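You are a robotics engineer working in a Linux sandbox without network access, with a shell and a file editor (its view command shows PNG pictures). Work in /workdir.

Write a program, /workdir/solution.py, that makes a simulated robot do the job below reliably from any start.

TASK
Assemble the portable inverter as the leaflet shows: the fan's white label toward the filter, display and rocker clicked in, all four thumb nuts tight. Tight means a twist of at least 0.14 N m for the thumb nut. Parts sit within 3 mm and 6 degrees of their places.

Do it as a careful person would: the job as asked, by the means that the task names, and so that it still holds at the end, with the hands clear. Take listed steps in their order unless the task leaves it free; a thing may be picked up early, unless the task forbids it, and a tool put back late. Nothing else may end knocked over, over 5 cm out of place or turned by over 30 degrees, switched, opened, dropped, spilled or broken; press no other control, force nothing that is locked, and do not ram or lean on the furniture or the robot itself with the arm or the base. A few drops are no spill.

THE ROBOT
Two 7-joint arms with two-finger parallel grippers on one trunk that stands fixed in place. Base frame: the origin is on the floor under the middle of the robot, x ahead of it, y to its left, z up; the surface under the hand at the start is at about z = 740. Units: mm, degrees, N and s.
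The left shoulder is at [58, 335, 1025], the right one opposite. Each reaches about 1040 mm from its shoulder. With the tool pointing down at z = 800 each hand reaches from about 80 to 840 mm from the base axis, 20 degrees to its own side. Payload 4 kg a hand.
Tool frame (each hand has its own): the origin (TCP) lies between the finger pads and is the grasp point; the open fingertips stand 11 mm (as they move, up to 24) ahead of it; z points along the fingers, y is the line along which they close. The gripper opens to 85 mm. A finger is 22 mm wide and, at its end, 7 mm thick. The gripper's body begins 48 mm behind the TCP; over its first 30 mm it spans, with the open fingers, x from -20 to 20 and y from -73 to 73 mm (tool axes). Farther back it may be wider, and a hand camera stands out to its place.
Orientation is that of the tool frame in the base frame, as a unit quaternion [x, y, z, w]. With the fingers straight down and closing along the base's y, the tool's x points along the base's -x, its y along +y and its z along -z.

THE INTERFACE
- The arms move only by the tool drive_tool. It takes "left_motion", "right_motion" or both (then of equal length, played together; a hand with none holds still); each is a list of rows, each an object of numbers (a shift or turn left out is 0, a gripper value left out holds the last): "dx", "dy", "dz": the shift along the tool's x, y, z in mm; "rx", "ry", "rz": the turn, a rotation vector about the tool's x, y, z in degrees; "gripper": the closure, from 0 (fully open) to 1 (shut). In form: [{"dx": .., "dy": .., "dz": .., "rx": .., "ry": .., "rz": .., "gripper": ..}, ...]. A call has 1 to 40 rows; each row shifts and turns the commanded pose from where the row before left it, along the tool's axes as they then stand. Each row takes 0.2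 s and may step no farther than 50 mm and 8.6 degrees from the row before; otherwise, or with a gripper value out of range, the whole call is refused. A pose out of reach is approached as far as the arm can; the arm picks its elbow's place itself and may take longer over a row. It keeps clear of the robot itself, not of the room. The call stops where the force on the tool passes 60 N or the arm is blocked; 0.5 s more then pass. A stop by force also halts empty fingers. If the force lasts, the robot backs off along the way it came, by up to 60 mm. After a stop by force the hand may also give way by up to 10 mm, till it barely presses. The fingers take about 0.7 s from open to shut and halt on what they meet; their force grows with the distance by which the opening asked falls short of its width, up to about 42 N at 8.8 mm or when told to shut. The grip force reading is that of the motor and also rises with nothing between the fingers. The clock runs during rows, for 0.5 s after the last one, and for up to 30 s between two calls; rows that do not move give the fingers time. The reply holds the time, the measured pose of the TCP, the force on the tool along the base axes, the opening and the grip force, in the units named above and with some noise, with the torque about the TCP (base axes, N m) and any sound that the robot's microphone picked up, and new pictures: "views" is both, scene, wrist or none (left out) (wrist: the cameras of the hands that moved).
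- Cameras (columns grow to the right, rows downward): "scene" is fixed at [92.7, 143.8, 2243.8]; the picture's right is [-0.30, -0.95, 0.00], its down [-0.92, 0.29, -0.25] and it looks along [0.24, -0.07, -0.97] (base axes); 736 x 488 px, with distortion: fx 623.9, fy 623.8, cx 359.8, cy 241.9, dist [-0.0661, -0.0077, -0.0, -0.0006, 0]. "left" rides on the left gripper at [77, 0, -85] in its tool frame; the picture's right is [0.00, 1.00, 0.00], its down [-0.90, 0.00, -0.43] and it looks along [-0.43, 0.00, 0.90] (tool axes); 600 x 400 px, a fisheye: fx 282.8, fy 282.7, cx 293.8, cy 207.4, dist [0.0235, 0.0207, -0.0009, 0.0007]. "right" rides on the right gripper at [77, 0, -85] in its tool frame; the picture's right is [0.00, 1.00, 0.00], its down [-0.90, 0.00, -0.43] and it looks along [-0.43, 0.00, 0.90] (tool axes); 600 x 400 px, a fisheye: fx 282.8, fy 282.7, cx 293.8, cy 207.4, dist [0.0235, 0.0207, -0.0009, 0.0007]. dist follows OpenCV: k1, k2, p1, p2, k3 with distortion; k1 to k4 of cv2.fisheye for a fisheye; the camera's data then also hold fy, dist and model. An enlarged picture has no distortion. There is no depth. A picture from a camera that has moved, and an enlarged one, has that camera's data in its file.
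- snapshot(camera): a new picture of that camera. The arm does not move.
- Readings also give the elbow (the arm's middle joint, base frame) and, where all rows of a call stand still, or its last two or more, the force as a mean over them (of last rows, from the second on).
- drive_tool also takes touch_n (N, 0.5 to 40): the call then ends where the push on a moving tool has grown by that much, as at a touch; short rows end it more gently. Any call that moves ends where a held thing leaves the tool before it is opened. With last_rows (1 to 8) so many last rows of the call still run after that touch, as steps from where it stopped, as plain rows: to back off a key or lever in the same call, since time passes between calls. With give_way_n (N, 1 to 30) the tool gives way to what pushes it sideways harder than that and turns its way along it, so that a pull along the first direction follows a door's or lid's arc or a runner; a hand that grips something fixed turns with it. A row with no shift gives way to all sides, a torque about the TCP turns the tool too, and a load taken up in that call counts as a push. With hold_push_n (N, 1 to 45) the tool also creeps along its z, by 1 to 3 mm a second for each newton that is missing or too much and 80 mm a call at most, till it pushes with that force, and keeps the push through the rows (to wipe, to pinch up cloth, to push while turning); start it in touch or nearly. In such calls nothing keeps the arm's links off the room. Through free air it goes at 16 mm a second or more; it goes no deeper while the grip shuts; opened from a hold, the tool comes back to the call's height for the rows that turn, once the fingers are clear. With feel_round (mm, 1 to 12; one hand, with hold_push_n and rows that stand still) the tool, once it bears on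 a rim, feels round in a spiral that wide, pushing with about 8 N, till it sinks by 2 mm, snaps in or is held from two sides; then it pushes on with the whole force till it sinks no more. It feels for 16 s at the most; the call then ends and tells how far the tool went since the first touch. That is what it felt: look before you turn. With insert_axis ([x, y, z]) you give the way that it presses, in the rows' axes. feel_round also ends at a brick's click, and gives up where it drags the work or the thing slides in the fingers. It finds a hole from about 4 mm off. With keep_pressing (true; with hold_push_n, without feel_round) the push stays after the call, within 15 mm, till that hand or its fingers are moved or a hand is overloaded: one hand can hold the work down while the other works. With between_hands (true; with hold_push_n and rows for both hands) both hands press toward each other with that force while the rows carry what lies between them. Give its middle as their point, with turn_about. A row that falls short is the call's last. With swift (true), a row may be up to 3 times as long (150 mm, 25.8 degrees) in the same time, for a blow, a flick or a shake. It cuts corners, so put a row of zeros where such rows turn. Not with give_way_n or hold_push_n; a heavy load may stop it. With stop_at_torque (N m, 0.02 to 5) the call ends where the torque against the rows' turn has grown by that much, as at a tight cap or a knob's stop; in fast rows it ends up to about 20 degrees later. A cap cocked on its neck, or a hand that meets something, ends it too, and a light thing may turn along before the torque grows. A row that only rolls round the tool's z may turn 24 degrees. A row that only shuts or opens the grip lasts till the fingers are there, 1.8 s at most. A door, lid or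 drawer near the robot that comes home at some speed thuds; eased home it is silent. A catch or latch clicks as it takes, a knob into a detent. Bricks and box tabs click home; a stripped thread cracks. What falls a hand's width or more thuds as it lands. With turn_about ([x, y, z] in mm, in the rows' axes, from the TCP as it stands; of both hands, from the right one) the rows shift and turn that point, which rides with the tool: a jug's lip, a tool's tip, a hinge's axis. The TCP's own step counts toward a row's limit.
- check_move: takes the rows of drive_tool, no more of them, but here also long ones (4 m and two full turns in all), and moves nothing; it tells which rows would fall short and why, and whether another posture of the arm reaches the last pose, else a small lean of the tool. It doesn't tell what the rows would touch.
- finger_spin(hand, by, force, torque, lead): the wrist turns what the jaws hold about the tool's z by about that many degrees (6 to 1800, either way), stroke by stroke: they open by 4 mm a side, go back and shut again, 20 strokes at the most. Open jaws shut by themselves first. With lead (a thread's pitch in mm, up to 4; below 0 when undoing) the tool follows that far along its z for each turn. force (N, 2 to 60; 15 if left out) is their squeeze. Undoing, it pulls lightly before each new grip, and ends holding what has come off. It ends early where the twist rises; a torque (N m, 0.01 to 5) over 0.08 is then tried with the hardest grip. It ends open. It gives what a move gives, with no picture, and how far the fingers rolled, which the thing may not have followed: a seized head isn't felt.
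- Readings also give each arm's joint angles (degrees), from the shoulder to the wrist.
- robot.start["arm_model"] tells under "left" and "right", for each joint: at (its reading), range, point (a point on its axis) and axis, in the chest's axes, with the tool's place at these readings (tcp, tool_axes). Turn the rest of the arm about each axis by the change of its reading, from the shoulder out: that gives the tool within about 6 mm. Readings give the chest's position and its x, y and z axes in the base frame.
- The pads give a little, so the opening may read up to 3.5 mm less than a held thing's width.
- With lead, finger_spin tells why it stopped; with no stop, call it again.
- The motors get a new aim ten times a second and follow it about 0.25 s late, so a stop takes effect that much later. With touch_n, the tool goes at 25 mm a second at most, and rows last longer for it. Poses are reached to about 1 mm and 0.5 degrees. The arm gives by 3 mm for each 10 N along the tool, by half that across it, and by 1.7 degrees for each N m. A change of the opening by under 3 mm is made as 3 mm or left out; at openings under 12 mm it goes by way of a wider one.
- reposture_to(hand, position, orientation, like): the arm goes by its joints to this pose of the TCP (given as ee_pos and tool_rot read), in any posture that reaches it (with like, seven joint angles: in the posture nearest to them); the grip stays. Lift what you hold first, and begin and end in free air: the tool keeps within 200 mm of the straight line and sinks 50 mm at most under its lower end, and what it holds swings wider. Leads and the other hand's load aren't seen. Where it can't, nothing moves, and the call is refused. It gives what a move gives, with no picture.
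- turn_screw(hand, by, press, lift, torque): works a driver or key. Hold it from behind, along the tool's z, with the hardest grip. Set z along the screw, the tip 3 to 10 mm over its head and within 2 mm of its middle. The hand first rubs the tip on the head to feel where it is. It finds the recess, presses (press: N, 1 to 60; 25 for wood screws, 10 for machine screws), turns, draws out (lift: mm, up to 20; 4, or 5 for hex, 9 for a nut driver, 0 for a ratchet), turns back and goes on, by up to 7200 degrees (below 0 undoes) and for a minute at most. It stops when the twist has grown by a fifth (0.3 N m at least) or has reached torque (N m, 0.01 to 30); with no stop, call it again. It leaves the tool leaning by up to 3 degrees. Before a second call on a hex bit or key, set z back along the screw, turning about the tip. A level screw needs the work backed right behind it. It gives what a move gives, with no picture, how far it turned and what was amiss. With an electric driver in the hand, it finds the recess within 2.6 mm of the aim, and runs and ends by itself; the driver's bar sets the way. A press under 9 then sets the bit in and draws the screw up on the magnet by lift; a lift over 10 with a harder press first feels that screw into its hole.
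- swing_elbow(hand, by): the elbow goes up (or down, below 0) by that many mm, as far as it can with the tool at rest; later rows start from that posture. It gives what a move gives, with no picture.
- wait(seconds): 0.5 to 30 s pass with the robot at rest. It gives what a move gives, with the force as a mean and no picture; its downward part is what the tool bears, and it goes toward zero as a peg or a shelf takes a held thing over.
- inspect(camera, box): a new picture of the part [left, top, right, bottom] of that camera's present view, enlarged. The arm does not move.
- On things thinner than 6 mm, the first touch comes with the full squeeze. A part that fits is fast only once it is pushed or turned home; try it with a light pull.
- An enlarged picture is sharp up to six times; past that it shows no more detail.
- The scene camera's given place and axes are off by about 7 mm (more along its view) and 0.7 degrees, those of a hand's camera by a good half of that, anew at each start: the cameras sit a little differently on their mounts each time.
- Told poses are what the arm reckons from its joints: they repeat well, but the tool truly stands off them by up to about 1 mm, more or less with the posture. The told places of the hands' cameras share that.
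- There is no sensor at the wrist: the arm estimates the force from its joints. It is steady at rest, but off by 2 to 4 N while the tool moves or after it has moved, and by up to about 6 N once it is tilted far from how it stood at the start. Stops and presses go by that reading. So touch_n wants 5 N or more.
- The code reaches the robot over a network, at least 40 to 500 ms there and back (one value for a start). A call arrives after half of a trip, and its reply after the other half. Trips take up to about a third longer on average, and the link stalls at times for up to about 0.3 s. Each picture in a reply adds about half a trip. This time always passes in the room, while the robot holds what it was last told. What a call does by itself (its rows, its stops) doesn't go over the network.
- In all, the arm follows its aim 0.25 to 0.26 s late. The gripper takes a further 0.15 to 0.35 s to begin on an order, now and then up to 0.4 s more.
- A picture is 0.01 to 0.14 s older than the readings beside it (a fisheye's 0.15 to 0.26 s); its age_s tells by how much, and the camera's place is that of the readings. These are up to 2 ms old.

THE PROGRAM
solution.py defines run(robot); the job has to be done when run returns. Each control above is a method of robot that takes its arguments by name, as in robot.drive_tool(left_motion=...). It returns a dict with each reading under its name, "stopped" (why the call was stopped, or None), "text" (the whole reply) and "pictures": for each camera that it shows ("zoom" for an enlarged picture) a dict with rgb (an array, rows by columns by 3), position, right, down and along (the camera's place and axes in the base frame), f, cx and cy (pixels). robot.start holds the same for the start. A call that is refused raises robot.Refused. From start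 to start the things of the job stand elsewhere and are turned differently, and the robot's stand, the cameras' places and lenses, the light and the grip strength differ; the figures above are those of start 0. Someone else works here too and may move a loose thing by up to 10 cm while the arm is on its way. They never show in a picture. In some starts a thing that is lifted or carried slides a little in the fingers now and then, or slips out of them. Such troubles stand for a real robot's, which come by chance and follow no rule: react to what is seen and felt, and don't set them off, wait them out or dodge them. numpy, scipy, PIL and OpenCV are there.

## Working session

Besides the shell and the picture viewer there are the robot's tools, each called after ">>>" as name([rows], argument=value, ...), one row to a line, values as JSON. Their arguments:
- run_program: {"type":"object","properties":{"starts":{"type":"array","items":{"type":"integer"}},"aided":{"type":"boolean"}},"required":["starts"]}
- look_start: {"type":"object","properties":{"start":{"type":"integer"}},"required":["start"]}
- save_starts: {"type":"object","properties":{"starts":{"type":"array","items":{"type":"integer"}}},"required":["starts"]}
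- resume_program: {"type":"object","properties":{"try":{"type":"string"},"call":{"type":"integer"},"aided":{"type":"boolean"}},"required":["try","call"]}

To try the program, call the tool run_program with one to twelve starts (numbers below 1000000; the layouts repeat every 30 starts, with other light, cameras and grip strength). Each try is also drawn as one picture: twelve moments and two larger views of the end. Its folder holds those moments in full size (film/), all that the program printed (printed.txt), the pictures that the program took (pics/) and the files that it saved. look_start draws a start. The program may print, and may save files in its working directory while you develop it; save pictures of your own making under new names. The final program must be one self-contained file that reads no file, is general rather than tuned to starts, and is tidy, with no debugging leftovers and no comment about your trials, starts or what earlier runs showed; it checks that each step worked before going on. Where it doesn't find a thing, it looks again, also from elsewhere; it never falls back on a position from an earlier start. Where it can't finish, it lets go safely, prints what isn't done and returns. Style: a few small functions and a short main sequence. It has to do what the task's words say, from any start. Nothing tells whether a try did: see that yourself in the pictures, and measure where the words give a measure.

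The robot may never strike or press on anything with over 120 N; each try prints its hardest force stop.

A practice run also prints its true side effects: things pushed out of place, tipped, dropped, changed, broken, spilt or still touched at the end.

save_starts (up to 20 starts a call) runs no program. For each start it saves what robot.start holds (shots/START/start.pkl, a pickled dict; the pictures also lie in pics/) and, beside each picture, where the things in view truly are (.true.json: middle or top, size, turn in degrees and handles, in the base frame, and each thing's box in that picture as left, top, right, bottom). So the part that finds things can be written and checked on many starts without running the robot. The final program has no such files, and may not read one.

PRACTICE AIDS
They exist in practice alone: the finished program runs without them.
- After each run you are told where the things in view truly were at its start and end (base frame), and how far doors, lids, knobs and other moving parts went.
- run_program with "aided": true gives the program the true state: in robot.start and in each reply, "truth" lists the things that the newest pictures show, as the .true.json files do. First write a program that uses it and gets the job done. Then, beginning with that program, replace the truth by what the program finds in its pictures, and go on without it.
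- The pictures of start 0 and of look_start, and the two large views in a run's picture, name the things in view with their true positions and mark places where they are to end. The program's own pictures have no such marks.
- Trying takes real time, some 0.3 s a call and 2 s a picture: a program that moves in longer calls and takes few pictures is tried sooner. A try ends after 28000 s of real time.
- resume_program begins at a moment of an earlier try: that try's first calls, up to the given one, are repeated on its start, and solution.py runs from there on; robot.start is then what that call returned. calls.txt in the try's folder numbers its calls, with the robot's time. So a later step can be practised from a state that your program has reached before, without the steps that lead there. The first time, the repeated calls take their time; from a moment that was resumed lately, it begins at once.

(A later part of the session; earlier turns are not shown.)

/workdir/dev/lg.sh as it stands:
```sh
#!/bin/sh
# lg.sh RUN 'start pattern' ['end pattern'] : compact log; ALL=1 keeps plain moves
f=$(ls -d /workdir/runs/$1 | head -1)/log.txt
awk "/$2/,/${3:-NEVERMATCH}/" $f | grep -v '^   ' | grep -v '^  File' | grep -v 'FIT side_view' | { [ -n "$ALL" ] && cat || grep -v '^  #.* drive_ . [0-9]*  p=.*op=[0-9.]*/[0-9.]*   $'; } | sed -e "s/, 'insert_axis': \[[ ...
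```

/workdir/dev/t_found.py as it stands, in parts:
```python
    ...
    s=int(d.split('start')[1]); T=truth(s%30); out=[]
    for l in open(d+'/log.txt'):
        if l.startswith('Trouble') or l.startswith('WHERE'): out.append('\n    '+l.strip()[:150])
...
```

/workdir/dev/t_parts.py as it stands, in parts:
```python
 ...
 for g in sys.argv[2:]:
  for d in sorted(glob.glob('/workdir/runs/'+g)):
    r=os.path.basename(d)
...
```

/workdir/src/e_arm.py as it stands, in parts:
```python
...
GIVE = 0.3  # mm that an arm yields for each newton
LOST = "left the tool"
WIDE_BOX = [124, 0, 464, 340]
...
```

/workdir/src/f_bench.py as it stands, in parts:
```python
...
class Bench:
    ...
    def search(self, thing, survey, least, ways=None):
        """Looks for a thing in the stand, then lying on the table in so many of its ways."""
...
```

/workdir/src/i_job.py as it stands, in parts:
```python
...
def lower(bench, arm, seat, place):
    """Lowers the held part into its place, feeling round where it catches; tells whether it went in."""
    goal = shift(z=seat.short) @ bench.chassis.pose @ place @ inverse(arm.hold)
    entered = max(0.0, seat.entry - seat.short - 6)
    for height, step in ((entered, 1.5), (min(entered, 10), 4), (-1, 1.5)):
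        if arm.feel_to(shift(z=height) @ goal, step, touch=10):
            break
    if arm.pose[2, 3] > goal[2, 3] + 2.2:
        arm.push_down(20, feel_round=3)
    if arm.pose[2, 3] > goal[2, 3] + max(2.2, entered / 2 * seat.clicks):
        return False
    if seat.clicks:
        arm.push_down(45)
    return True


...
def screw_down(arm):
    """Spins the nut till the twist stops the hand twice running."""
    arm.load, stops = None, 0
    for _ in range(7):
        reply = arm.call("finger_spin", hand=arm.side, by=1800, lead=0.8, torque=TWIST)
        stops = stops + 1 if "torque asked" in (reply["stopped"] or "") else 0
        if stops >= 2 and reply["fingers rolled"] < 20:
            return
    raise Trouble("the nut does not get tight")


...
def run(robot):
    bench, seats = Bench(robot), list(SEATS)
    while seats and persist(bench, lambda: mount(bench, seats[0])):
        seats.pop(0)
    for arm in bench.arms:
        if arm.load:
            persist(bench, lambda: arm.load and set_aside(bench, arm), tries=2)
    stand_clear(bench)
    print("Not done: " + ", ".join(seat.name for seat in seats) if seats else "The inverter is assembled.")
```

```bash
cd /workdir && cat > dev/sum.py <<'E'
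# one-screen summary of runs: sum.py RUNGLOB...   (Q=1: only steps with anything unusual)
import sys,glob,re,os
for g in sys.argv[1:]:
  for d in sorted(glob.glob('/workdir/runs/'+g)):
    steps=[['']]
    for l in open(d+'/log.txt'):
        l=l.strip(); o=steps[-1]
        if m:=re.match(r'== STEP (\d+) (\w+) call=(\d+)',l): steps.append([f'{m[2]}@{m[3]}'])
        elif m:=re.match(r'TAKE (\w+) (\w)\w+ w=(\d+)\S* tilt=(\d+)',l): o.append(f'{m[1] if not o[0].startswith(m[1]) else ""}[{m[2]}{m[3]} t{m[4]}]')
        elif m:=re.match(r'HEIGHT \w+ (\w)\w+ \[([^]]*)\]',l): o.append(('H' if m[1]=='T' else '!NOT-IN')+'('+','.join('%.1f'%float(x) for x in m[2].split()[:3])+')')
        elif m:=re.match(r'ERROR \w+ (\S+) (\S+)',l): o.append('E(%.1f,%.1f)'%(float(m[1]),float(m[2])))
        elif l.startswith('Trouble'): o.append('!'+l[9:110])
        elif l.startswith('WHERE'): o.append('<'+'>'.join(l.split(' > ')[-3:])+'>')
        elif l.startswith('HEARD'): o.append(('!' if 'snap' not in l else '')+'~'+l[6:l.index('[')].strip())
        elif 'feel_round' in l: o.append('!feel')
        elif 'left the tool' in l: o.append('!LEFT')
        elif m:=re.search(r'fingers rolled: (\d+)',l): o.append('r'+m[1]+('*' if 'torque asked' in l else '!?' if 'STOP' in l else ''))
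        elif l.startswith(('Not done','The inverter','== END')) or re.match(r'\w*Error',l): steps.append(['!'+l[:90]])
    print('##',os.path.basename(d),'L%d'%(int(d.split('start')[1])%30))
    print(' | '.join(' '.join(s) for s in steps if '!' in ' '.join(s) or not os.environ.get('Q')))
E
python dev/sum.py '017*'; grep -h -m1 HEARD runs/017_start154/log.txt
```

```text
## 017_start153 L3
 | rail@40 [r16 t0] H(0.1,-0.0,0.0) E(0.4,-0.4) | rail@77 [r16 t0] !the rail is not where it should be <take_hold>reach_for>refit> | rail@112 [r16 t0] H(-0.0,-0.4,-0.3) E(0.7,-0.0) | fan@149 [r20 t0] H(-0.2,0.4,-0.2) E(0.4,0.0) | filter@186 [r3 t0] H(-0.0,0.1,8.7) E(0.3,8.8) E(1.0,0.0) | board@235 [l51 t0] H(-0.1,0.3,0.4) E(1.1,0.2) | outlet@273 [r2 t0] H(0.4,0.4,0.1) E(0.6,0.0) | louvre@312 [r58 t39] H(-0.0,0.4,0.1) E(0.3,-0.1) | cover@349 [l15 t0] H(0.5,0.3,0.0) E(0.9,-0.5) | display@398 [r31 t0] ~'snap' H(-0.5,0.2,-1.4) E(0.1,0.1) | rocker@439 [r31 t0] !feel !NOT-IN(1.4,-1.5,4.7) !feel !NOT-IN(0.1,0.0,4.7) !the right arm falls short <travel>rise>move_to> !~'thud' | rocker@517 !the rocker is not where it should be <line_up>measure_load>refit> | rocker@546 !the rocker is not where it should be <line_up>measure_load>refit> | rocker@577 !the rocker is not where it should be <line_up>measure_load>refit> !the rocker is not where it should be <put_down>measure_load>refit> !the rocker is not where it should be <put_down>measure_load>refit> | !Not done: rocker, nut, nut, nut, nut | !== END call=617 t=1231.5 real=1247 cpu=80
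## 017_start154 L4
 | rail@42 [l16 t0] H(0.3,0.6,0.3) E(0.3,0.1) | rail@79 [l16 t0] H(-0.0,-0.6,0.1) E(0.9,-0.3) | fan@116 [r20 t0] H(0.2,-0.3,0.2) E(0.4,0.3) | filter@165 [r3 t0] H(0.8,-0.3,9.3) E(0.8,8.5) E(0.4,0.1) | board@214 [l51 t0] H(-0.3,-0.1,0.2) E(0.1,-0.2) | outlet@257 [l2 t15] H(0.3,-0.3,0.2) E(0.9,0.6) | louvre@294 [r58 t1] [r58 t30] H(-0.0,0.2,0.2) E(0.4,0.0) | cover@352 [l15 t0] H(0.2,0.3,-0.1) E(0.4,-0.1) | display@401 [l31 t0] ~'snap' H(0.8,0.4,-1.6) E(0.7,-0.1) | rocker@440 [l31 t0] ~'snap' !feel H(-1.1,0.1,-0.3) E(0.7,0.4) | nut@480 [r22 t0] H(0.2,-0.1,5.2) r930 r910 r321* r2* E(0.1,0.3) | nut@525 [l22 t0] H(-0.1,-0.0,4.5) r880 r900 r399* r2* E(0.6,0.3) | nut@572 [r22 t0] H(-0.1,0.3,4.9) r780 r900 r502* r2* E(0.1,0.1) | nut@617 [r22 t0] [l22 t0] H(0.3,0.1,4.8) r800 r900 r476* r2* E(0.3,0.2) | !The inverter is assembled. | !== END call=685 t=1850.0 real=2517 cpu=71
## 017_start156 L6
 | rail@48 [l16 t0] !the rail is not where it should be <take_hold>reach_for>refit> | rail@83 [l16 t15] H(0.9,-0.2,1.1) E(0.6,1.1) | rail@120 [l16 t0] H(-0.1,-0.4,0.0) E(0.5,0.1) | fan@157 [r20 t0] H(-0.3,0.0,-0.5) E(0.3,0.4) | filter@201 [r3 t0] !feel H(2.3,-2.0,7.1) E(1.3,8.8) E(0.4,0.1) | board@256 [l51 t0] H(0.2,0.3,0.9) E(0.6,0.6) | outlet@304 [r2 t0] H(-0.4,-0.2,0.1) E(0.4,0.4) | louvre@343 [r75 t31] !the fingers did not close on the louvre <take_hold>reach_for>close_on> | louvre@381 [r75 t31] !the fingers did not close on the louvre <take_hold>reach_for>close_on> | louvre@416 [r75 t29] !the fingers did not close on the louvre <take_hold>reach_for>close_on> | louvre@453 [r75 t32] !the fingers did not close on the louvre <take_hold>reach_for>close_on> | !Not done: louvre, cover, display, rocker, nut, nut, nut, nut | !== END call=468 t=822.9 real=781 cpu=69
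## 017_start172 L22
 | rail@42 !the chassis is not where it should be <mount>draw_near>refit> | rail@85 [l16 t0] H(-0.3,0.1,1.2) E(1.6,3.6) !LEFT E(0.6,1.3) | rail@149 [l16 t0] H(0.4,-0.4,1.4) E(0.4,-0.1) | fan@196 [r20 t15] H(0.5,-0.3,-0.1) E(0.6,-0.0) | filter@235 [r3 t15] !feel !NOT-IN(2.8,3.3,10.8) !feel H(-0.6,-0.4,10.5) E(0.9,9.4) E(2.6,-0.9) E(6.9,-6.3) !no hand gets at the filter and its place <WHERE persist>mount>fetch> | filter@363 !no hand gets at the filter and its place <WHERE persist>mount>fetch> | filter@385 !no hand gets at the filter and its place <WHERE persist>mount>fetch> | filter@409 !no hand gets at the filter and its place <WHERE persist>mount>fetch> | !Not done: filter, board, outlet, louvre, cover, display, rocker, nut, nut, nut, nut | !== END call=411 t=822.9 real=822 cpu=64
HEARD 'snap' ['stopped', 'text', 'time_s', 'chest position', 'chest axes', 'heard', 'pictures']
```

```bash
cd /workdir && dev/lg.sh '017*153' 'STEP 1 rail call=77' 'STEP 1 rail call=112' | grep -v repost; dev/lg.sh '017*156' 'SURVEY' 'STEP 0 rail call=83' | grep -v repost | head -12; dev/lg.sh '017*172' 'STEP 0 rail call=42' 'STEP 1' | grep -v repost; ls runs/017_start153/ov | grep rail | head -12 | tr '\n' ' '
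```

```text
== STEP 1 rail call=77 t=153.9 real=152 cpu=20
TAKE rail right w=16.2 tilt=0 cost=0.0
 FIT refit rail v[81] s=0.84 c=0.99 n=[174] d=[ 0.44 -0.91 0. 0. 0. 0.09]
 FIT refit rail v[85] s=0.18 c=0.05 n=[162] d=[-2.19 4.06 0. 0. 0. -1.48]
Trouble: the rail is not where it should be
WHERE persist > mount > fetch > pick_up > take_hold > reach_for > refit
SURVEY 112 wall -627.0 [('chassis', [528, -58, 786]), ('cover', [545, 313, 794]), ('board', [358, 149, 764]), ('stand', [489, -315, 758]), ('filter', [489, -315, 777]), ('outlet', [479, -264, 785]), ('louvre', [536, -406
== STEP 1 rail call=112 t=220.0 real=203 cpu=28
SURVEY 48 wall -528.0 [('chassis', [514, 46, 786]), ('cover', [643, 392, 794]), ('board', [373, 300, 764]), ('stand', [601, -205, 758]), ('filter', [601, -203, 777]), ('outlet', [608, -154, 785]), ('louvre', [424, -333, 
== STEP 0 rail call=48 t=99.5 real=99 cpu=22
TAKE rail left w=16.2 tilt=0 cost=0.0
 FIT refit rail v[52] s=0.84 c=0.99 n=[173] d=[-0.39 -0.27 0. 0. 0. -0.02]
 FIT refit rail v[56] s=0.37 c=0.63 n=[129] d=[-2.23 -3.22 0. 0. 0. 1.36]
Trouble: the rail is not where it should be
WHERE persist > mount > fetch > pick_up > take_hold > reach_for > refit
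SURVEY 83 wall -528.0 [('chassis', [514, 46, 786]), ('cover', [643, 393, 794]), ('board', [373, 301, 764]), ('stand', [601, -205, 758]), ('filter', [601, -205, 777]), ('outlet', [609, -154, 785]), ('louvre', [424, -333, 
== STEP 0 rail call=83 t=177.7 real=165 cpu=31
SURVEY 381 wall -528.0 [('chassis', [514, 46, 786]), ('cover', [643, 393, 794]), ('stand', [600, -205, 758]), ('louvre', [427, -332, 744]), ('display', [578, -339, 750]), ('rocker', [649, 30, 751]), ('nut', [391, -397, 7
== STEP 6 louvre call=381 t=643.8 real=642 cpu=58
TAKE louvre right w=75.8 tilt=31 cost=12.6
== STEP 0 rail call=42 t=95.5 real=89 cpu=17
 FIT refit chassis v[46] s=0.79 c=0.99 n=[607] d=[-0.92 -0.56 0. 0. 0. -0.13]
 FIT refit chassis v[50] s=0.79 c=0.98 n=[520] d=[-0.22 0.09 0. 0. 0. -0. ]
 #52 t=146.0 drive_ l 7 T8.0 p=[713.0, 293.7, 827.7] F=[-0.2, 0.6, 0.0] op=23.0/0.0 
 #54 t=150.2 drive_ l 8 T20 p=[712.2, 295.7, 828.3] F=[2.0, -1.6, -0.9] op=15.1/49.1 
 FIT refit chassis v[58] s=0.37 c=0.55 n=[520] d=[-0.59 -0.81 0. 0. -0. -0.09]
Trouble: the chassis is not where it should be
WHERE persist > mount > draw_near > refit
SURVEY 85 wall -477.0 [('chassis', [692, 168, 786]), ('cover', [741, 495, 794]), ('board', [520, 401, 764]), ('stand', [696, -124, 758]), ('filter', [695, -125, 777]), ('outlet', [694, -74, 785]), ('louvre', [534, -374, 
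== STEP 0 rail call=85 t=204.5 real=174 cpu=26
 FIT refit chassis v[89] s=0.83 c=0.96 n=[561] d=[-0.8 -0.42 0. 0. 0. -0.02]
 FIT refit chassis v[93] s=0.83 c=0.98 n=[499] d=[-0.19 0.02 0. 0. 0. -0. ]
 #95 t=234.1 drive_ l 7 T8.0 p=[669.3, 42.0, 827.7] F=[-0.7, 0.3, -0.9] op=23.0/0.0 
 #97 t=242.9 drive_ l 31 T20 p=[609.6, 59.5, 828.4] F=[1.3, -2.3, -0.2] op=14.0/44.1 
 FIT refit chassis v[101] s=0.86 c=0.98 n=[498] d=[-0.23 0.37 -0. -0. -0. -0.15]
TAKE rail left w=16.2 tilt=0 cost=0.0
 FIT refit rail v[105] s=0.88 c=0.99 n=[174] d=[-0.33 -0.01 0. 0. 0. 0.06]
 FIT refit rail v[108] s=0.89 c=0.98 n=[137] d=[ 0.14 -0.58 0. 0. 0. 0.01]
 #110 t=264.9 drive_ l 7 T8.0 p=[555.7, 151.7, 766.0] F=[-0.4, -0.5, -0.4] op=23.8/0.0 
 FIT refit chassis v[116] s=0.84 c=1.00 n=[240] d=[ 0.36 -0.12 -0. -0. -0. -0.06]
 FIT refit rail v[118, 120] s=0.74 c=0.95 n=[92, 139] d=[0.06 0.58 1.94 1.02 0.85 0.28]
 #122 t=286.0 drive_ l 17 T8.0 p=[700.7, 185.4, 787.7] F=[-0.2, 0.5, -0.4] op=15.8/38.9 
 FIT refit rail v[124, 126] s=0.77 c=0.94 n=[93, 129] d=[-0.05 0.06 -0.62 -0.23 -0.2 -0.1 ]
 #127 t=291.6 drive_ l 1 T8.0 p=[701.1, 185.0, 789.0] F=[-0.3, 0.5, -0.1] op=15.8/38.1 
 #128 t=293.9 drive_ l 7 T10 p=[701.0, 184.7, 778.9] F=[1.3, 0.0, 1.0] op=15.8/38.7 
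 #129 t=295.1 drive_ l 1 T10 p=[701.4, 185.1, 779.4] F=[1.4, -0.1, 1.0] op=15.8/38.9 
 #130 t=297.2 drive_ l 6 T10 p=[700.5, 185.0, 772.1] F=[-1.0, 0.1, 3.1] op=15.8/38.8 
HEIGHT rail True [-0.3 0.07 1.25 -0.18 0.52 0.24] hold [-0.1 0.77 1.33 0.78 0.65 0.18]
 FIT refit rail v[135, 137] s=0.76 c=1.00 n=[119, 151] d=[ 1.82 -0.38 1.59 1.15 0.34 -0.46]
ERROR rail 1.61 3.58
 #141 t=313.6 drive_ l 8 {'hold_push_n': 10} p=[705.7, 184.8, 785.4] F=[2.3, 0.4, 9.1] op=10.8/1.4 
 #142 t=316.1 drive_ l 8 {'hold_push_n': 30} p=[708.1, 184.7, 784.3] F=[-3.6, 2.3, 30.6] op=11.2/13.4 
 #143 t=317.8 drive_ l 5 p=[706.4, 184.9, 784.6] F=[0.6, -0.1, -1.0] op=13.0/0.0 STOP stopped in row 3 (left hand): the held thing left the tool
 FIT refit rail v[147, 149] s=0.82 c=1.00 n=[144, 144] d=[-1.87 -0.29 -2.02 -0.51 -0.32 0.32]
ERROR rail 0.59 1.28
== STEP 1 rail call=149 t=324.6 real=279 cpu=31
044_rail.jpg 048_rail.jpg 058_rail.jpg 060_rail.jpg 064_rail.jpg 066_rail.jpg 075_rail.jpg 077_rail.jpg 081_rail.jpg 085_rail.jpg 116_rail.jpg 120_rail.jpg 
```

```bash
cd /workdir && ls && wc -l src/*
```

```text
__pycache__
build.sh
dev
pics
runs
shots
solution.py
src
start0
  169 src/a_geometry.py
  258 src/b_models.py
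  225 src/c_edges.py
  158 src/d_find.py
  160 src/e_arm.py
  267 src/f_bench.py
  162 src/g_plan.py
  124 src/h_steps.py
  251 src/i_job.py
 1774 total
```

```bash
cd /workdir && cat src/i_job.py
```

```text
# ---------------------------------------------------------------- the job

@dataclass
class Seat:
    name: str
    pose: np.ndarray  # in the chassis
    entry: float  # how far above its seat the part first meets something
    short: float = 0.0  # how far above its seat the part is let go
    clicks: bool = False
    most_tilt: float = 62.0  # of the hand that brings it


COVER_TOP = 84.0
CLEAR_Z = 107.0  # parts pass over the studs at this height in the chassis
UPRIGHT_REACH = 710.0
TWIST = 0.25  # N m, well over the 0.14 that count as tight
SEATS = [Seat("rail", shift(-8.03, 39.15, FLOOR_Z), 14),
         Seat("rail", shift(-8.03, -39.15, FLOOR_Z) @ turn(z=180), 14),
         Seat("fan", shift(96.33, 0, FLOOR_Z), 14),
         Seat("filter", shift(112.4, 0, FLOOR_Z), 14, short=8.5),
         Seat("board", shift(-8.03, 0, 13.5), 11),
         Seat("outlet", shift(-STUD_X, 0, FLOOR_Z), 77),
         Seat("louvre", shift(STUD_X, 0, FLOOR_Z), 77),
         Seat("cover", shift(0, 0, COVER_TOP - 77.44), 77),
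         Seat("display", shift(-80.25, 0, COVER_TOP - 11.1), 12, clicks=True, most_tilt=20),
         Seat("rocker", shift(80.2, 0, COVER_TOP - 11.1), 12, clicks=True, most_tilt=20),
         *(Seat("nut", shift(a * STUD_X, b * STUD_Y, COVER_TOP), 9, short=4.5, most_tilt=6)
           for a, b in ((1, 1), (-1, -1), (1, -1), (-1, 1)))]


def stud_reach(bench, pose):
    """How far the worst stud is from its nearer shoulder."""
    studs = apply(pose, [seat.pose[:3, 3] for seat in SEATS if seat.name == "nut"])
    return max(min(math.dist(stud[:2], arm.shoulder[:2]) for arm in bench.arms) for stud in studs)


def draw_near(bench):
    """Slides the chassis a little by a post if an upright hand can't reach all studs, once there is room."""
    def cost(pose):
        return max(stud_reach(bench, pose), UPRIGHT_REACH - 15) + sum(apart(pose, chassis.pose)) / 10

    chassis = bench.chassis
    if stud_reach(bench, chassis.pose) < UPRIGHT_REACH or any(arm.load for arm in bench.arms):
        return
    goals = [shift(*turn(z=way)[:3, 0] * -mm) @ bench.first_place @ turn(z=yaw)
             for way, mm, yaw in itertools.product((-40, -20, 0, 20, 40), (20, 30, 38), range(-16, 17, 4))]
    takes = holds_at(bench, chassis, [chassis.pose], headroom=APPROACH, most_tilt=20)
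    for goal in sorted(goals, key=cost):
        if stud_reach(bench, goal) < UPRIGHT_REACH - 6 and gap(goal, chassis.shape, bench.pairs(chassis) + bench.room) > 15:
            if carry := best_carry(takes, holds_at(bench, chassis, [goal], takes, headroom=APPROACH)):
                arm = carry[1].arm
                take_hold(bench, chassis, carry[1])
                arm.feel_to(goal @ arm.grip.pose, 2, touch=20)
                let_go(arm)
                bench.refit(chassis, [arm.view(chassis.centre, 150)], flat(10, 6))
                return


def clear_round(bench, cover, place):
    """Moves aside the small parts that would be hard to get at with the cover in place."""
    for thing in bench.things:
        if thing.shape.radius < 35 and thing.pose is not None and gap(thing.pose, thing.shape, [(place, cover.shape)], 90) < 90:
            lying, cover.pose = cover.pose, place
            later = min((take.cost for take in takes_of(bench, thing).values()), default=math.inf)
            cover.pose = lying
            take = min(takes_of(bench, thing).values(), key=lambda hold: hold.cost, default=None)
            if take and later > take.cost + 5:
                pick_up(bench, thing, take)
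                set_aside(bench, take.arm)


def side_view(bench, arm, point, radius):
    """The parked hand's view, matched to where the working hand sees the chassis; [] if unclear."""
    view, chassis = bench.other(arm).view(point, radius), bench.chassis
    view.block(*arm.bodies()[0])
    found = fit([view], chassis.shape, chassis.pose, flat(6, 1), bench.pairs(chassis))
    view.pose = chassis.pose @ inverse(found.pose) @ view.pose
    return [view] if found.support > 0.4 else []


def find_place(bench, arm, seat, place):
    """Carries the part over the chassis and measures where its place is."""
    chassis = bench.chassis
    aside = -170 * np.sign(chassis.pose[0, 1]) * (seat.name == "cover")  # the cover would hide the chassis
    bench.travel(arm, chassis.pose @ shift(y=aside) @ place @ inverse(arm.hold))
    bench.refit(chassis, [arm.view(chassis.centre, 150)], flat(10, 4))
    if seat.name == "nut":  # the cover has some play round the studs
        view = arm.view(apply(chassis.pose @ place, (0, 0, 4)), 20)
        stud = fit([view], stud_shape(), chassis.pose @ place, flat(2, 0), bench.pairs(chassis))
        if stud.support > 0.45:
            return inverse(chassis.pose) @ stud.pose
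    return place


def check_label(bench, arm, views):
    """Makes sure which face of the held fan has the white label."""
    fan = arm.load
    this_way, turned = (likeness(views, fan.shape, fan.pose @ way, bench.pairs(fan)) for way in HALF_TURN)
    if turned > this_way + 0.1:
        arm.hold = arm.hold @ HALF_TURN[1]
        raise Trouble("the fan's label is on its other face")


def line_up(bench, arm, seat, place):
    """Brings the held part to just over its place in the chassis, by sight."""
    thing, chassis = arm.load, bench.chassis
    for low in (False, True, True, True):
        view = arm.view(thing.centre, thing.shape.radius + 30)
        in_sight = visible_marks(view, chassis.shape, chassis.pose, bench.pairs(chassis)).sum()
        if low and in_sight > 60 and seat.name not in ("cover", "nut"):
            bench.refit(chassis, [view], flat(1.5, 0))
        views = [view, *side_view(bench, arm, (thing.centre + chassis.centre) / 2, 130)]
        measure_load(bench, arm, views, 5)
        if seat.name == "fan" and not low:
            check_label(bench, arm, views)
        over = shift(z=seat.entry + 4) @ chassis.pose @ place
        off = np.abs(apply(over, thing.shape.corners) - apply(thing.pose, thing.shape.corners)).max()
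        if not low:
            arm.move_to(shift(z=CLEAR_Z - place[2, 3]) @ chassis.pose @ place @ inverse(arm.hold), 12)
        arm.feel_to(over @ inverse(arm.hold), 5)
        if off < 1:
            return


def lower(bench, arm, seat, place):
    """Lowers the held part into its place, feeling round where it catches; tells whether it went in."""
    goal = shift(z=seat.short) @ bench.chassis.pose @ place @ inverse(arm.hold)
    entered = max(0.0, seat.entry - seat.short - 6)
    for height, step in ((entered, 1.5), (min(entered, 10), 4), (-1, 1.5)):
        if arm.feel_to(shift(z=height) @ goal, step, touch=10):
            break
    if arm.pose[2, 3] > goal[2, 3] + 2.2:
        arm.push_down(20, feel_round=3)
    if arm.pose[2, 3] > goal[2, 3] + max(2.2, entered / 2 * seat.clicks):
        return False
    if seat.clicks:
        arm.push_down(45)
    return True


def press(bench, arm, thing, seat, place):
    """Presses a part home from above, with the fingertips on its rim; returns the arm that did it."""
    above = shift(z=APPROACH) @ bench.chassis.pose @ place
    holds = holds_at(bench, thing, [above], headroom=0, most_tilt=20)
    if not holds:
        raise Trouble(f"no hand gets onto the {thing.name}")
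    hold = min(holds.values(), key=lambda hold: 5 * hold.cost + sum(apart(above @ hold.grip.pose, hold.arm.pose)) / 40)
    opening, tool = max(0, round(hold.grip.width - 6.5)), above @ hold.grip.pose
    if hold.arm is not arm or apart(tool, arm.pose)[1] > 25:
        arm = hold.arm
        bench.park(bench.other(arm))
        bench.travel(arm, tool)
    arm.move_to(tool, 10)
    arm.open_to(opening)
    clearance = gap(tool, finger_shape(opening), [(thing.pose, thing.shape)])
    arm.move_to(shift(z=2 - clearance) @ tool, 3)
    for force in (10, 45 if seat.clicks else 30):
        arm.push_down(force)
    if seat.clicks and not bench.clicks:
        arm.feel_to(shift(z=-5) @ arm.aim, 1, touch=10)
    arm.move_to(tool, 6)
    return arm


def screw_down(arm):
    """Spins the nut till the twist stops the hand twice running."""
    arm.load, stops = None, 0
    for _ in range(7):
        reply = arm.call("finger_spin", hand=arm.side, by=1800, lead=0.8, torque=TWIST)
        stops = stops + 1 if "torque asked" in (reply["stopped"] or "") else 0
        if stops >= 2 and reply["fingers rolled"] < 20:
            return
    raise Trouble("the nut does not get tight")


def seat_error(bench, arm, thing, place):
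    """Looks at a part that was let go; tells how far it is off its place sideways and upward."""
    arm.open_to(60)
    views = [arm.view(thing.centre, thing.shape.radius + 20), *side_view(bench, arm, thing.centre, 110)]
    bench.refit(thing, views, (3, 3, 10, 8, 8, 4))
    off = apply(thing.pose, thing.shape.corners) - apply(bench.chassis.pose @ place, thing.shape.corners)
    return np.linalg.norm(off.mean(0)[:2]), (off[:, 2].max() + off[:, 2].mean()) / 2


def settle(bench, arm, seat, place):
    """Lets go of the part and presses it while it stands proud; tells whether it sits as it should."""
    thing = arm.load
    if seat.name == "nut":
        screw_down(arm)
    let_go(arm)
    for presses in range(3):
        aside, proud = seat_error(bench, arm, thing, place)
        if aside < 2.5 and proud < 1.8 and (bench.clicks or not seat.clicks):
            return True
        if aside > 3 or proud > seat.entry - 2 or seat.name == "nut" or presses == 2:
            return False
        arm = press(bench, arm, thing, seat, place)


def mount(bench, seat):
    chassis = bench.chassis
    draw_near(bench)
    thing = min(bench.named(seat.name), key=lambda it: -1 if bench.holder(it) else math.inf if it.pose is None
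                else apart(it.pose, chassis.pose @ seat.pose)[0])
    if seat.name == "cover" and not bench.holder(thing):
        clear_round(bench, thing, chassis.pose @ seat.pose)
    for _ in range(3):
        goals = [shift(z=seat.short) @ chassis.pose @ seat.pose @ symmetry for symmetry in thing.shape.symmetries]
        give = fetch(bench, thing, goals, headroom=max(APPROACH, CLEAR_Z - seat.pose[2, 3]), most_tilt=seat.most_tilt)
        arm = give.arm
        bench.clicks.clear()
        place = find_place(bench, arm, seat, inverse(chassis.pose) @ shift(z=-seat.short) @ give.pose)
        line_up(bench, arm, seat, place)
        if lower(bench, arm, seat, place) and settle(bench, arm, seat, place):
            bench.build_in(thing, seat.pose)
            return
    raise Trouble(f"the {seat.name} does not sit in its place")


def stand_clear(bench):
    """Takes the hands up and away from whatever they were at; a load stays in its hand."""
    for arm in sorted(bench.arms, key=lambda arm: bool(arm.load)):
        with contextlib.suppress(Trouble, arm.robot.Refused):
            if not arm.load and gap(*arm.bodies()[0], bench.pairs()) < 15:
                let_go(arm)
            bench.park(arm)


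def persist(bench, step, tries=4):
    """Does a step; when it goes wrong, looks at everything anew and tries again."""
    for attempt in range(tries):
        try:
            if attempt or bench.first_place is None:
                bench.survey()
            step()
            return True
        except (Trouble, bench.arms[0].robot.Refused) as trouble:
            print(f"Trouble: {trouble}")
            stand_clear(bench)
    return False


def run(robot):
    bench, seats = Bench(robot), list(SEATS)
    while seats and persist(bench, lambda: mount(bench, seats[0])):
        seats.pop(0)
    for arm in bench.arms:
        if arm.load:
            persist(bench, lambda: arm.load and set_aside(bench, arm), tries=2)
    stand_clear(bench)
    print("Not done: " + ", ".join(seat.name for seat in seats) if seats else "The inverter is assembled.")
```

```bash
cd /workdir && cat src/h_steps.py
```

```text
# ---------------------------------------------------------------- handling things

def close_on(arm, thing, grip):
    arm.open_to(grip.width - 10)
    if not max(1, grip.width - 4) < arm.opening < grip.width + 2:
        raise Trouble(f"the fingers did not close on the {thing.name}")
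    arm.load, arm.grip, arm.hold = thing, grip, inverse(grip.pose)


def let_go(arm):
    """Opens a little and backs off."""
    arm.load = None
    arm.open_to(arm.opening + PLAY)
    arm.move_to(arm.pose @ shift(z=-APPROACH), 10)


def reach_for(bench, thing, hold, spans):
    """Closes in on a thing that the hand is facing, looking at it on the way, and grips it."""
    arm, tool = hold.arm, hold.grip.pose @ hold.lean
    bench.refit(thing, [arm.view(thing.centre, thing.shape.radius + 25)], spans(8))
    arm.open_to(hold.grip.width + PLAY)
    arm.move_to(thing.pose @ tool @ shift(z=-APPROACH), 18)
    bench.refit(thing, [arm.view(thing.centre, thing.shape.radius + 12)], spans(3))
    arm.move_to(thing.pose @ tool @ shift(z=3 - APPROACH))
    arm.feel_to(thing.pose @ tool, 4)
    if apart(arm.pose, thing.pose @ tool)[0] > 1.5:
        raise Trouble(f"something is in the way of the {thing.name}")
    close_on(arm, thing, hold.grip)


def take_hold(bench, thing, take):
    tool = thing.pose @ take.grip.pose @ take.lean
    bench.park(bench.other(take.arm))
    bench.missed.append(tool)
    bench.travel(take.arm, tool @ shift(z=-APPROACH))
    reach_for(bench, thing, take, lambda mm: bench.spans(thing, thing.pose, mm))
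    bench.missed.pop()


def pick_up(bench, thing, take):
    take_hold(bench, thing, take)
    take.arm.move_to(shift(z=LIFT) @ take.arm.aim, 7)


def measure_load(bench, arm, views, mm):
    """Finds how the thing sits in the fingers now."""
    thing, before = arm.load, arm.load.pose
    bench.refit(thing, views, free(mm, 2.5 * mm))
    if thing.shape.radius < 32 and apart(before, thing.pose)[1] < 5:  # too slight a tilt to tell on a small thing
        thing.pose = before
        bench.refit(thing, views, free(mm, 0))
    arm.hold = inverse(arm.pose) @ thing.pose


def put_down(bench, arm, pose):
    thing = arm.load
    bench.travel(arm, pose @ inverse(arm.hold))
    measure_load(bench, arm, [arm.view(thing.centre, thing.shape.radius + 15)], 5)
    arm.move_to(shift(z=25) @ pose @ inverse(arm.hold), 15)
    arm.feel_to(shift(z=-0.5) @ pose @ inverse(arm.hold))
    if thing.pose[2, 3] > pose[2, 3] + 3:
        raise Trouble(f"something lies where the {thing.name} was to go")
    let_go(arm)
    thing.pose = pose


def hand_over(bench, giver, give, meeting):
    thing, taker = giver.load, give.arm
    bench.travel(giver, meeting @ inverse(giver.hold))
    measure_load(bench, giver, [giver.view(thing.centre, thing.shape.radius + 15)], 5)
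    bench.travel(taker, thing.pose @ give.grip.pose @ shift(z=-90))
    reach_for(bench, thing, give, lambda mm: (mm, mm, mm, 0, 0, 0))
    let_go(giver)
    giver.move_to(giver.aim @ shift(z=-60))
    bench.park(giver)


def set_aside(bench, arm):
    """Puts the load on a free spot of the table, lying in any way that the hand allows."""
    thing, grip = arm.load, grip_in(arm)
    for rest in thing.shape.rests[:2]:
        for poses in free_spots(bench, thing, rest):
            for hold in holds_at(bench, thing, poses, [(arm, grip)], most_tilt=80).values():
                put_down(bench, arm, hold.pose)
                return
    raise Trouble(f"there is no place to put the {thing.name} down")


def regrip(bench, thing, takes, gives):
    """Brings the thing nearer to a hold that suits: by way of the table, or from hand to hand."""
    if carry := best_relay(bench, thing, takes, gives):
        pick_up(bench, thing, carry[1])
        put_down(bench, carry[2].arm, carry[2].pose)
        return
    spots = (holds_at(bench, thing, poses) for poses in free_spots(bench, thing, thing.shape.rests[0]))
    for holds in itertools.chain([gives], spots):
        if handover := best_handover(bench, thing, takes, holds):
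            take, give, meeting = handover
            pick_up(bench, thing, take)
            hand_over(bench, take.arm, give, meeting)
            return
    raise Trouble(f"the {thing.name} can't be taken the right way round")


def fetch(bench, thing, goals, **limits):
    """Gets the thing into a hand that can bring it to one of the goals; returns that hold."""
    for _ in range(5):
        if arm := bench.holder(thing):
            for give in holds_at(bench, thing, goals, [(arm, grip_in(arm))], **limits).values():
                return give
            set_aside(bench, arm)
        if thing.pose is None:
            raise Trouble(f"the {thing.name} is not in sight")
        gives = holds_at(bench, thing, goals, **limits)
        takes = takes_of(bench, thing)
        if not takes or not gives:
            raise Trouble(f"no hand gets at the {thing.name} and its place")
        if carry := best_carry(takes, gives):
            pick_up(bench, thing, carry[1])
            return carry[2]
        regrip(bench, thing, takes, gives)
    raise Trouble(f"the {thing.name} can't be taken the right way round")
```

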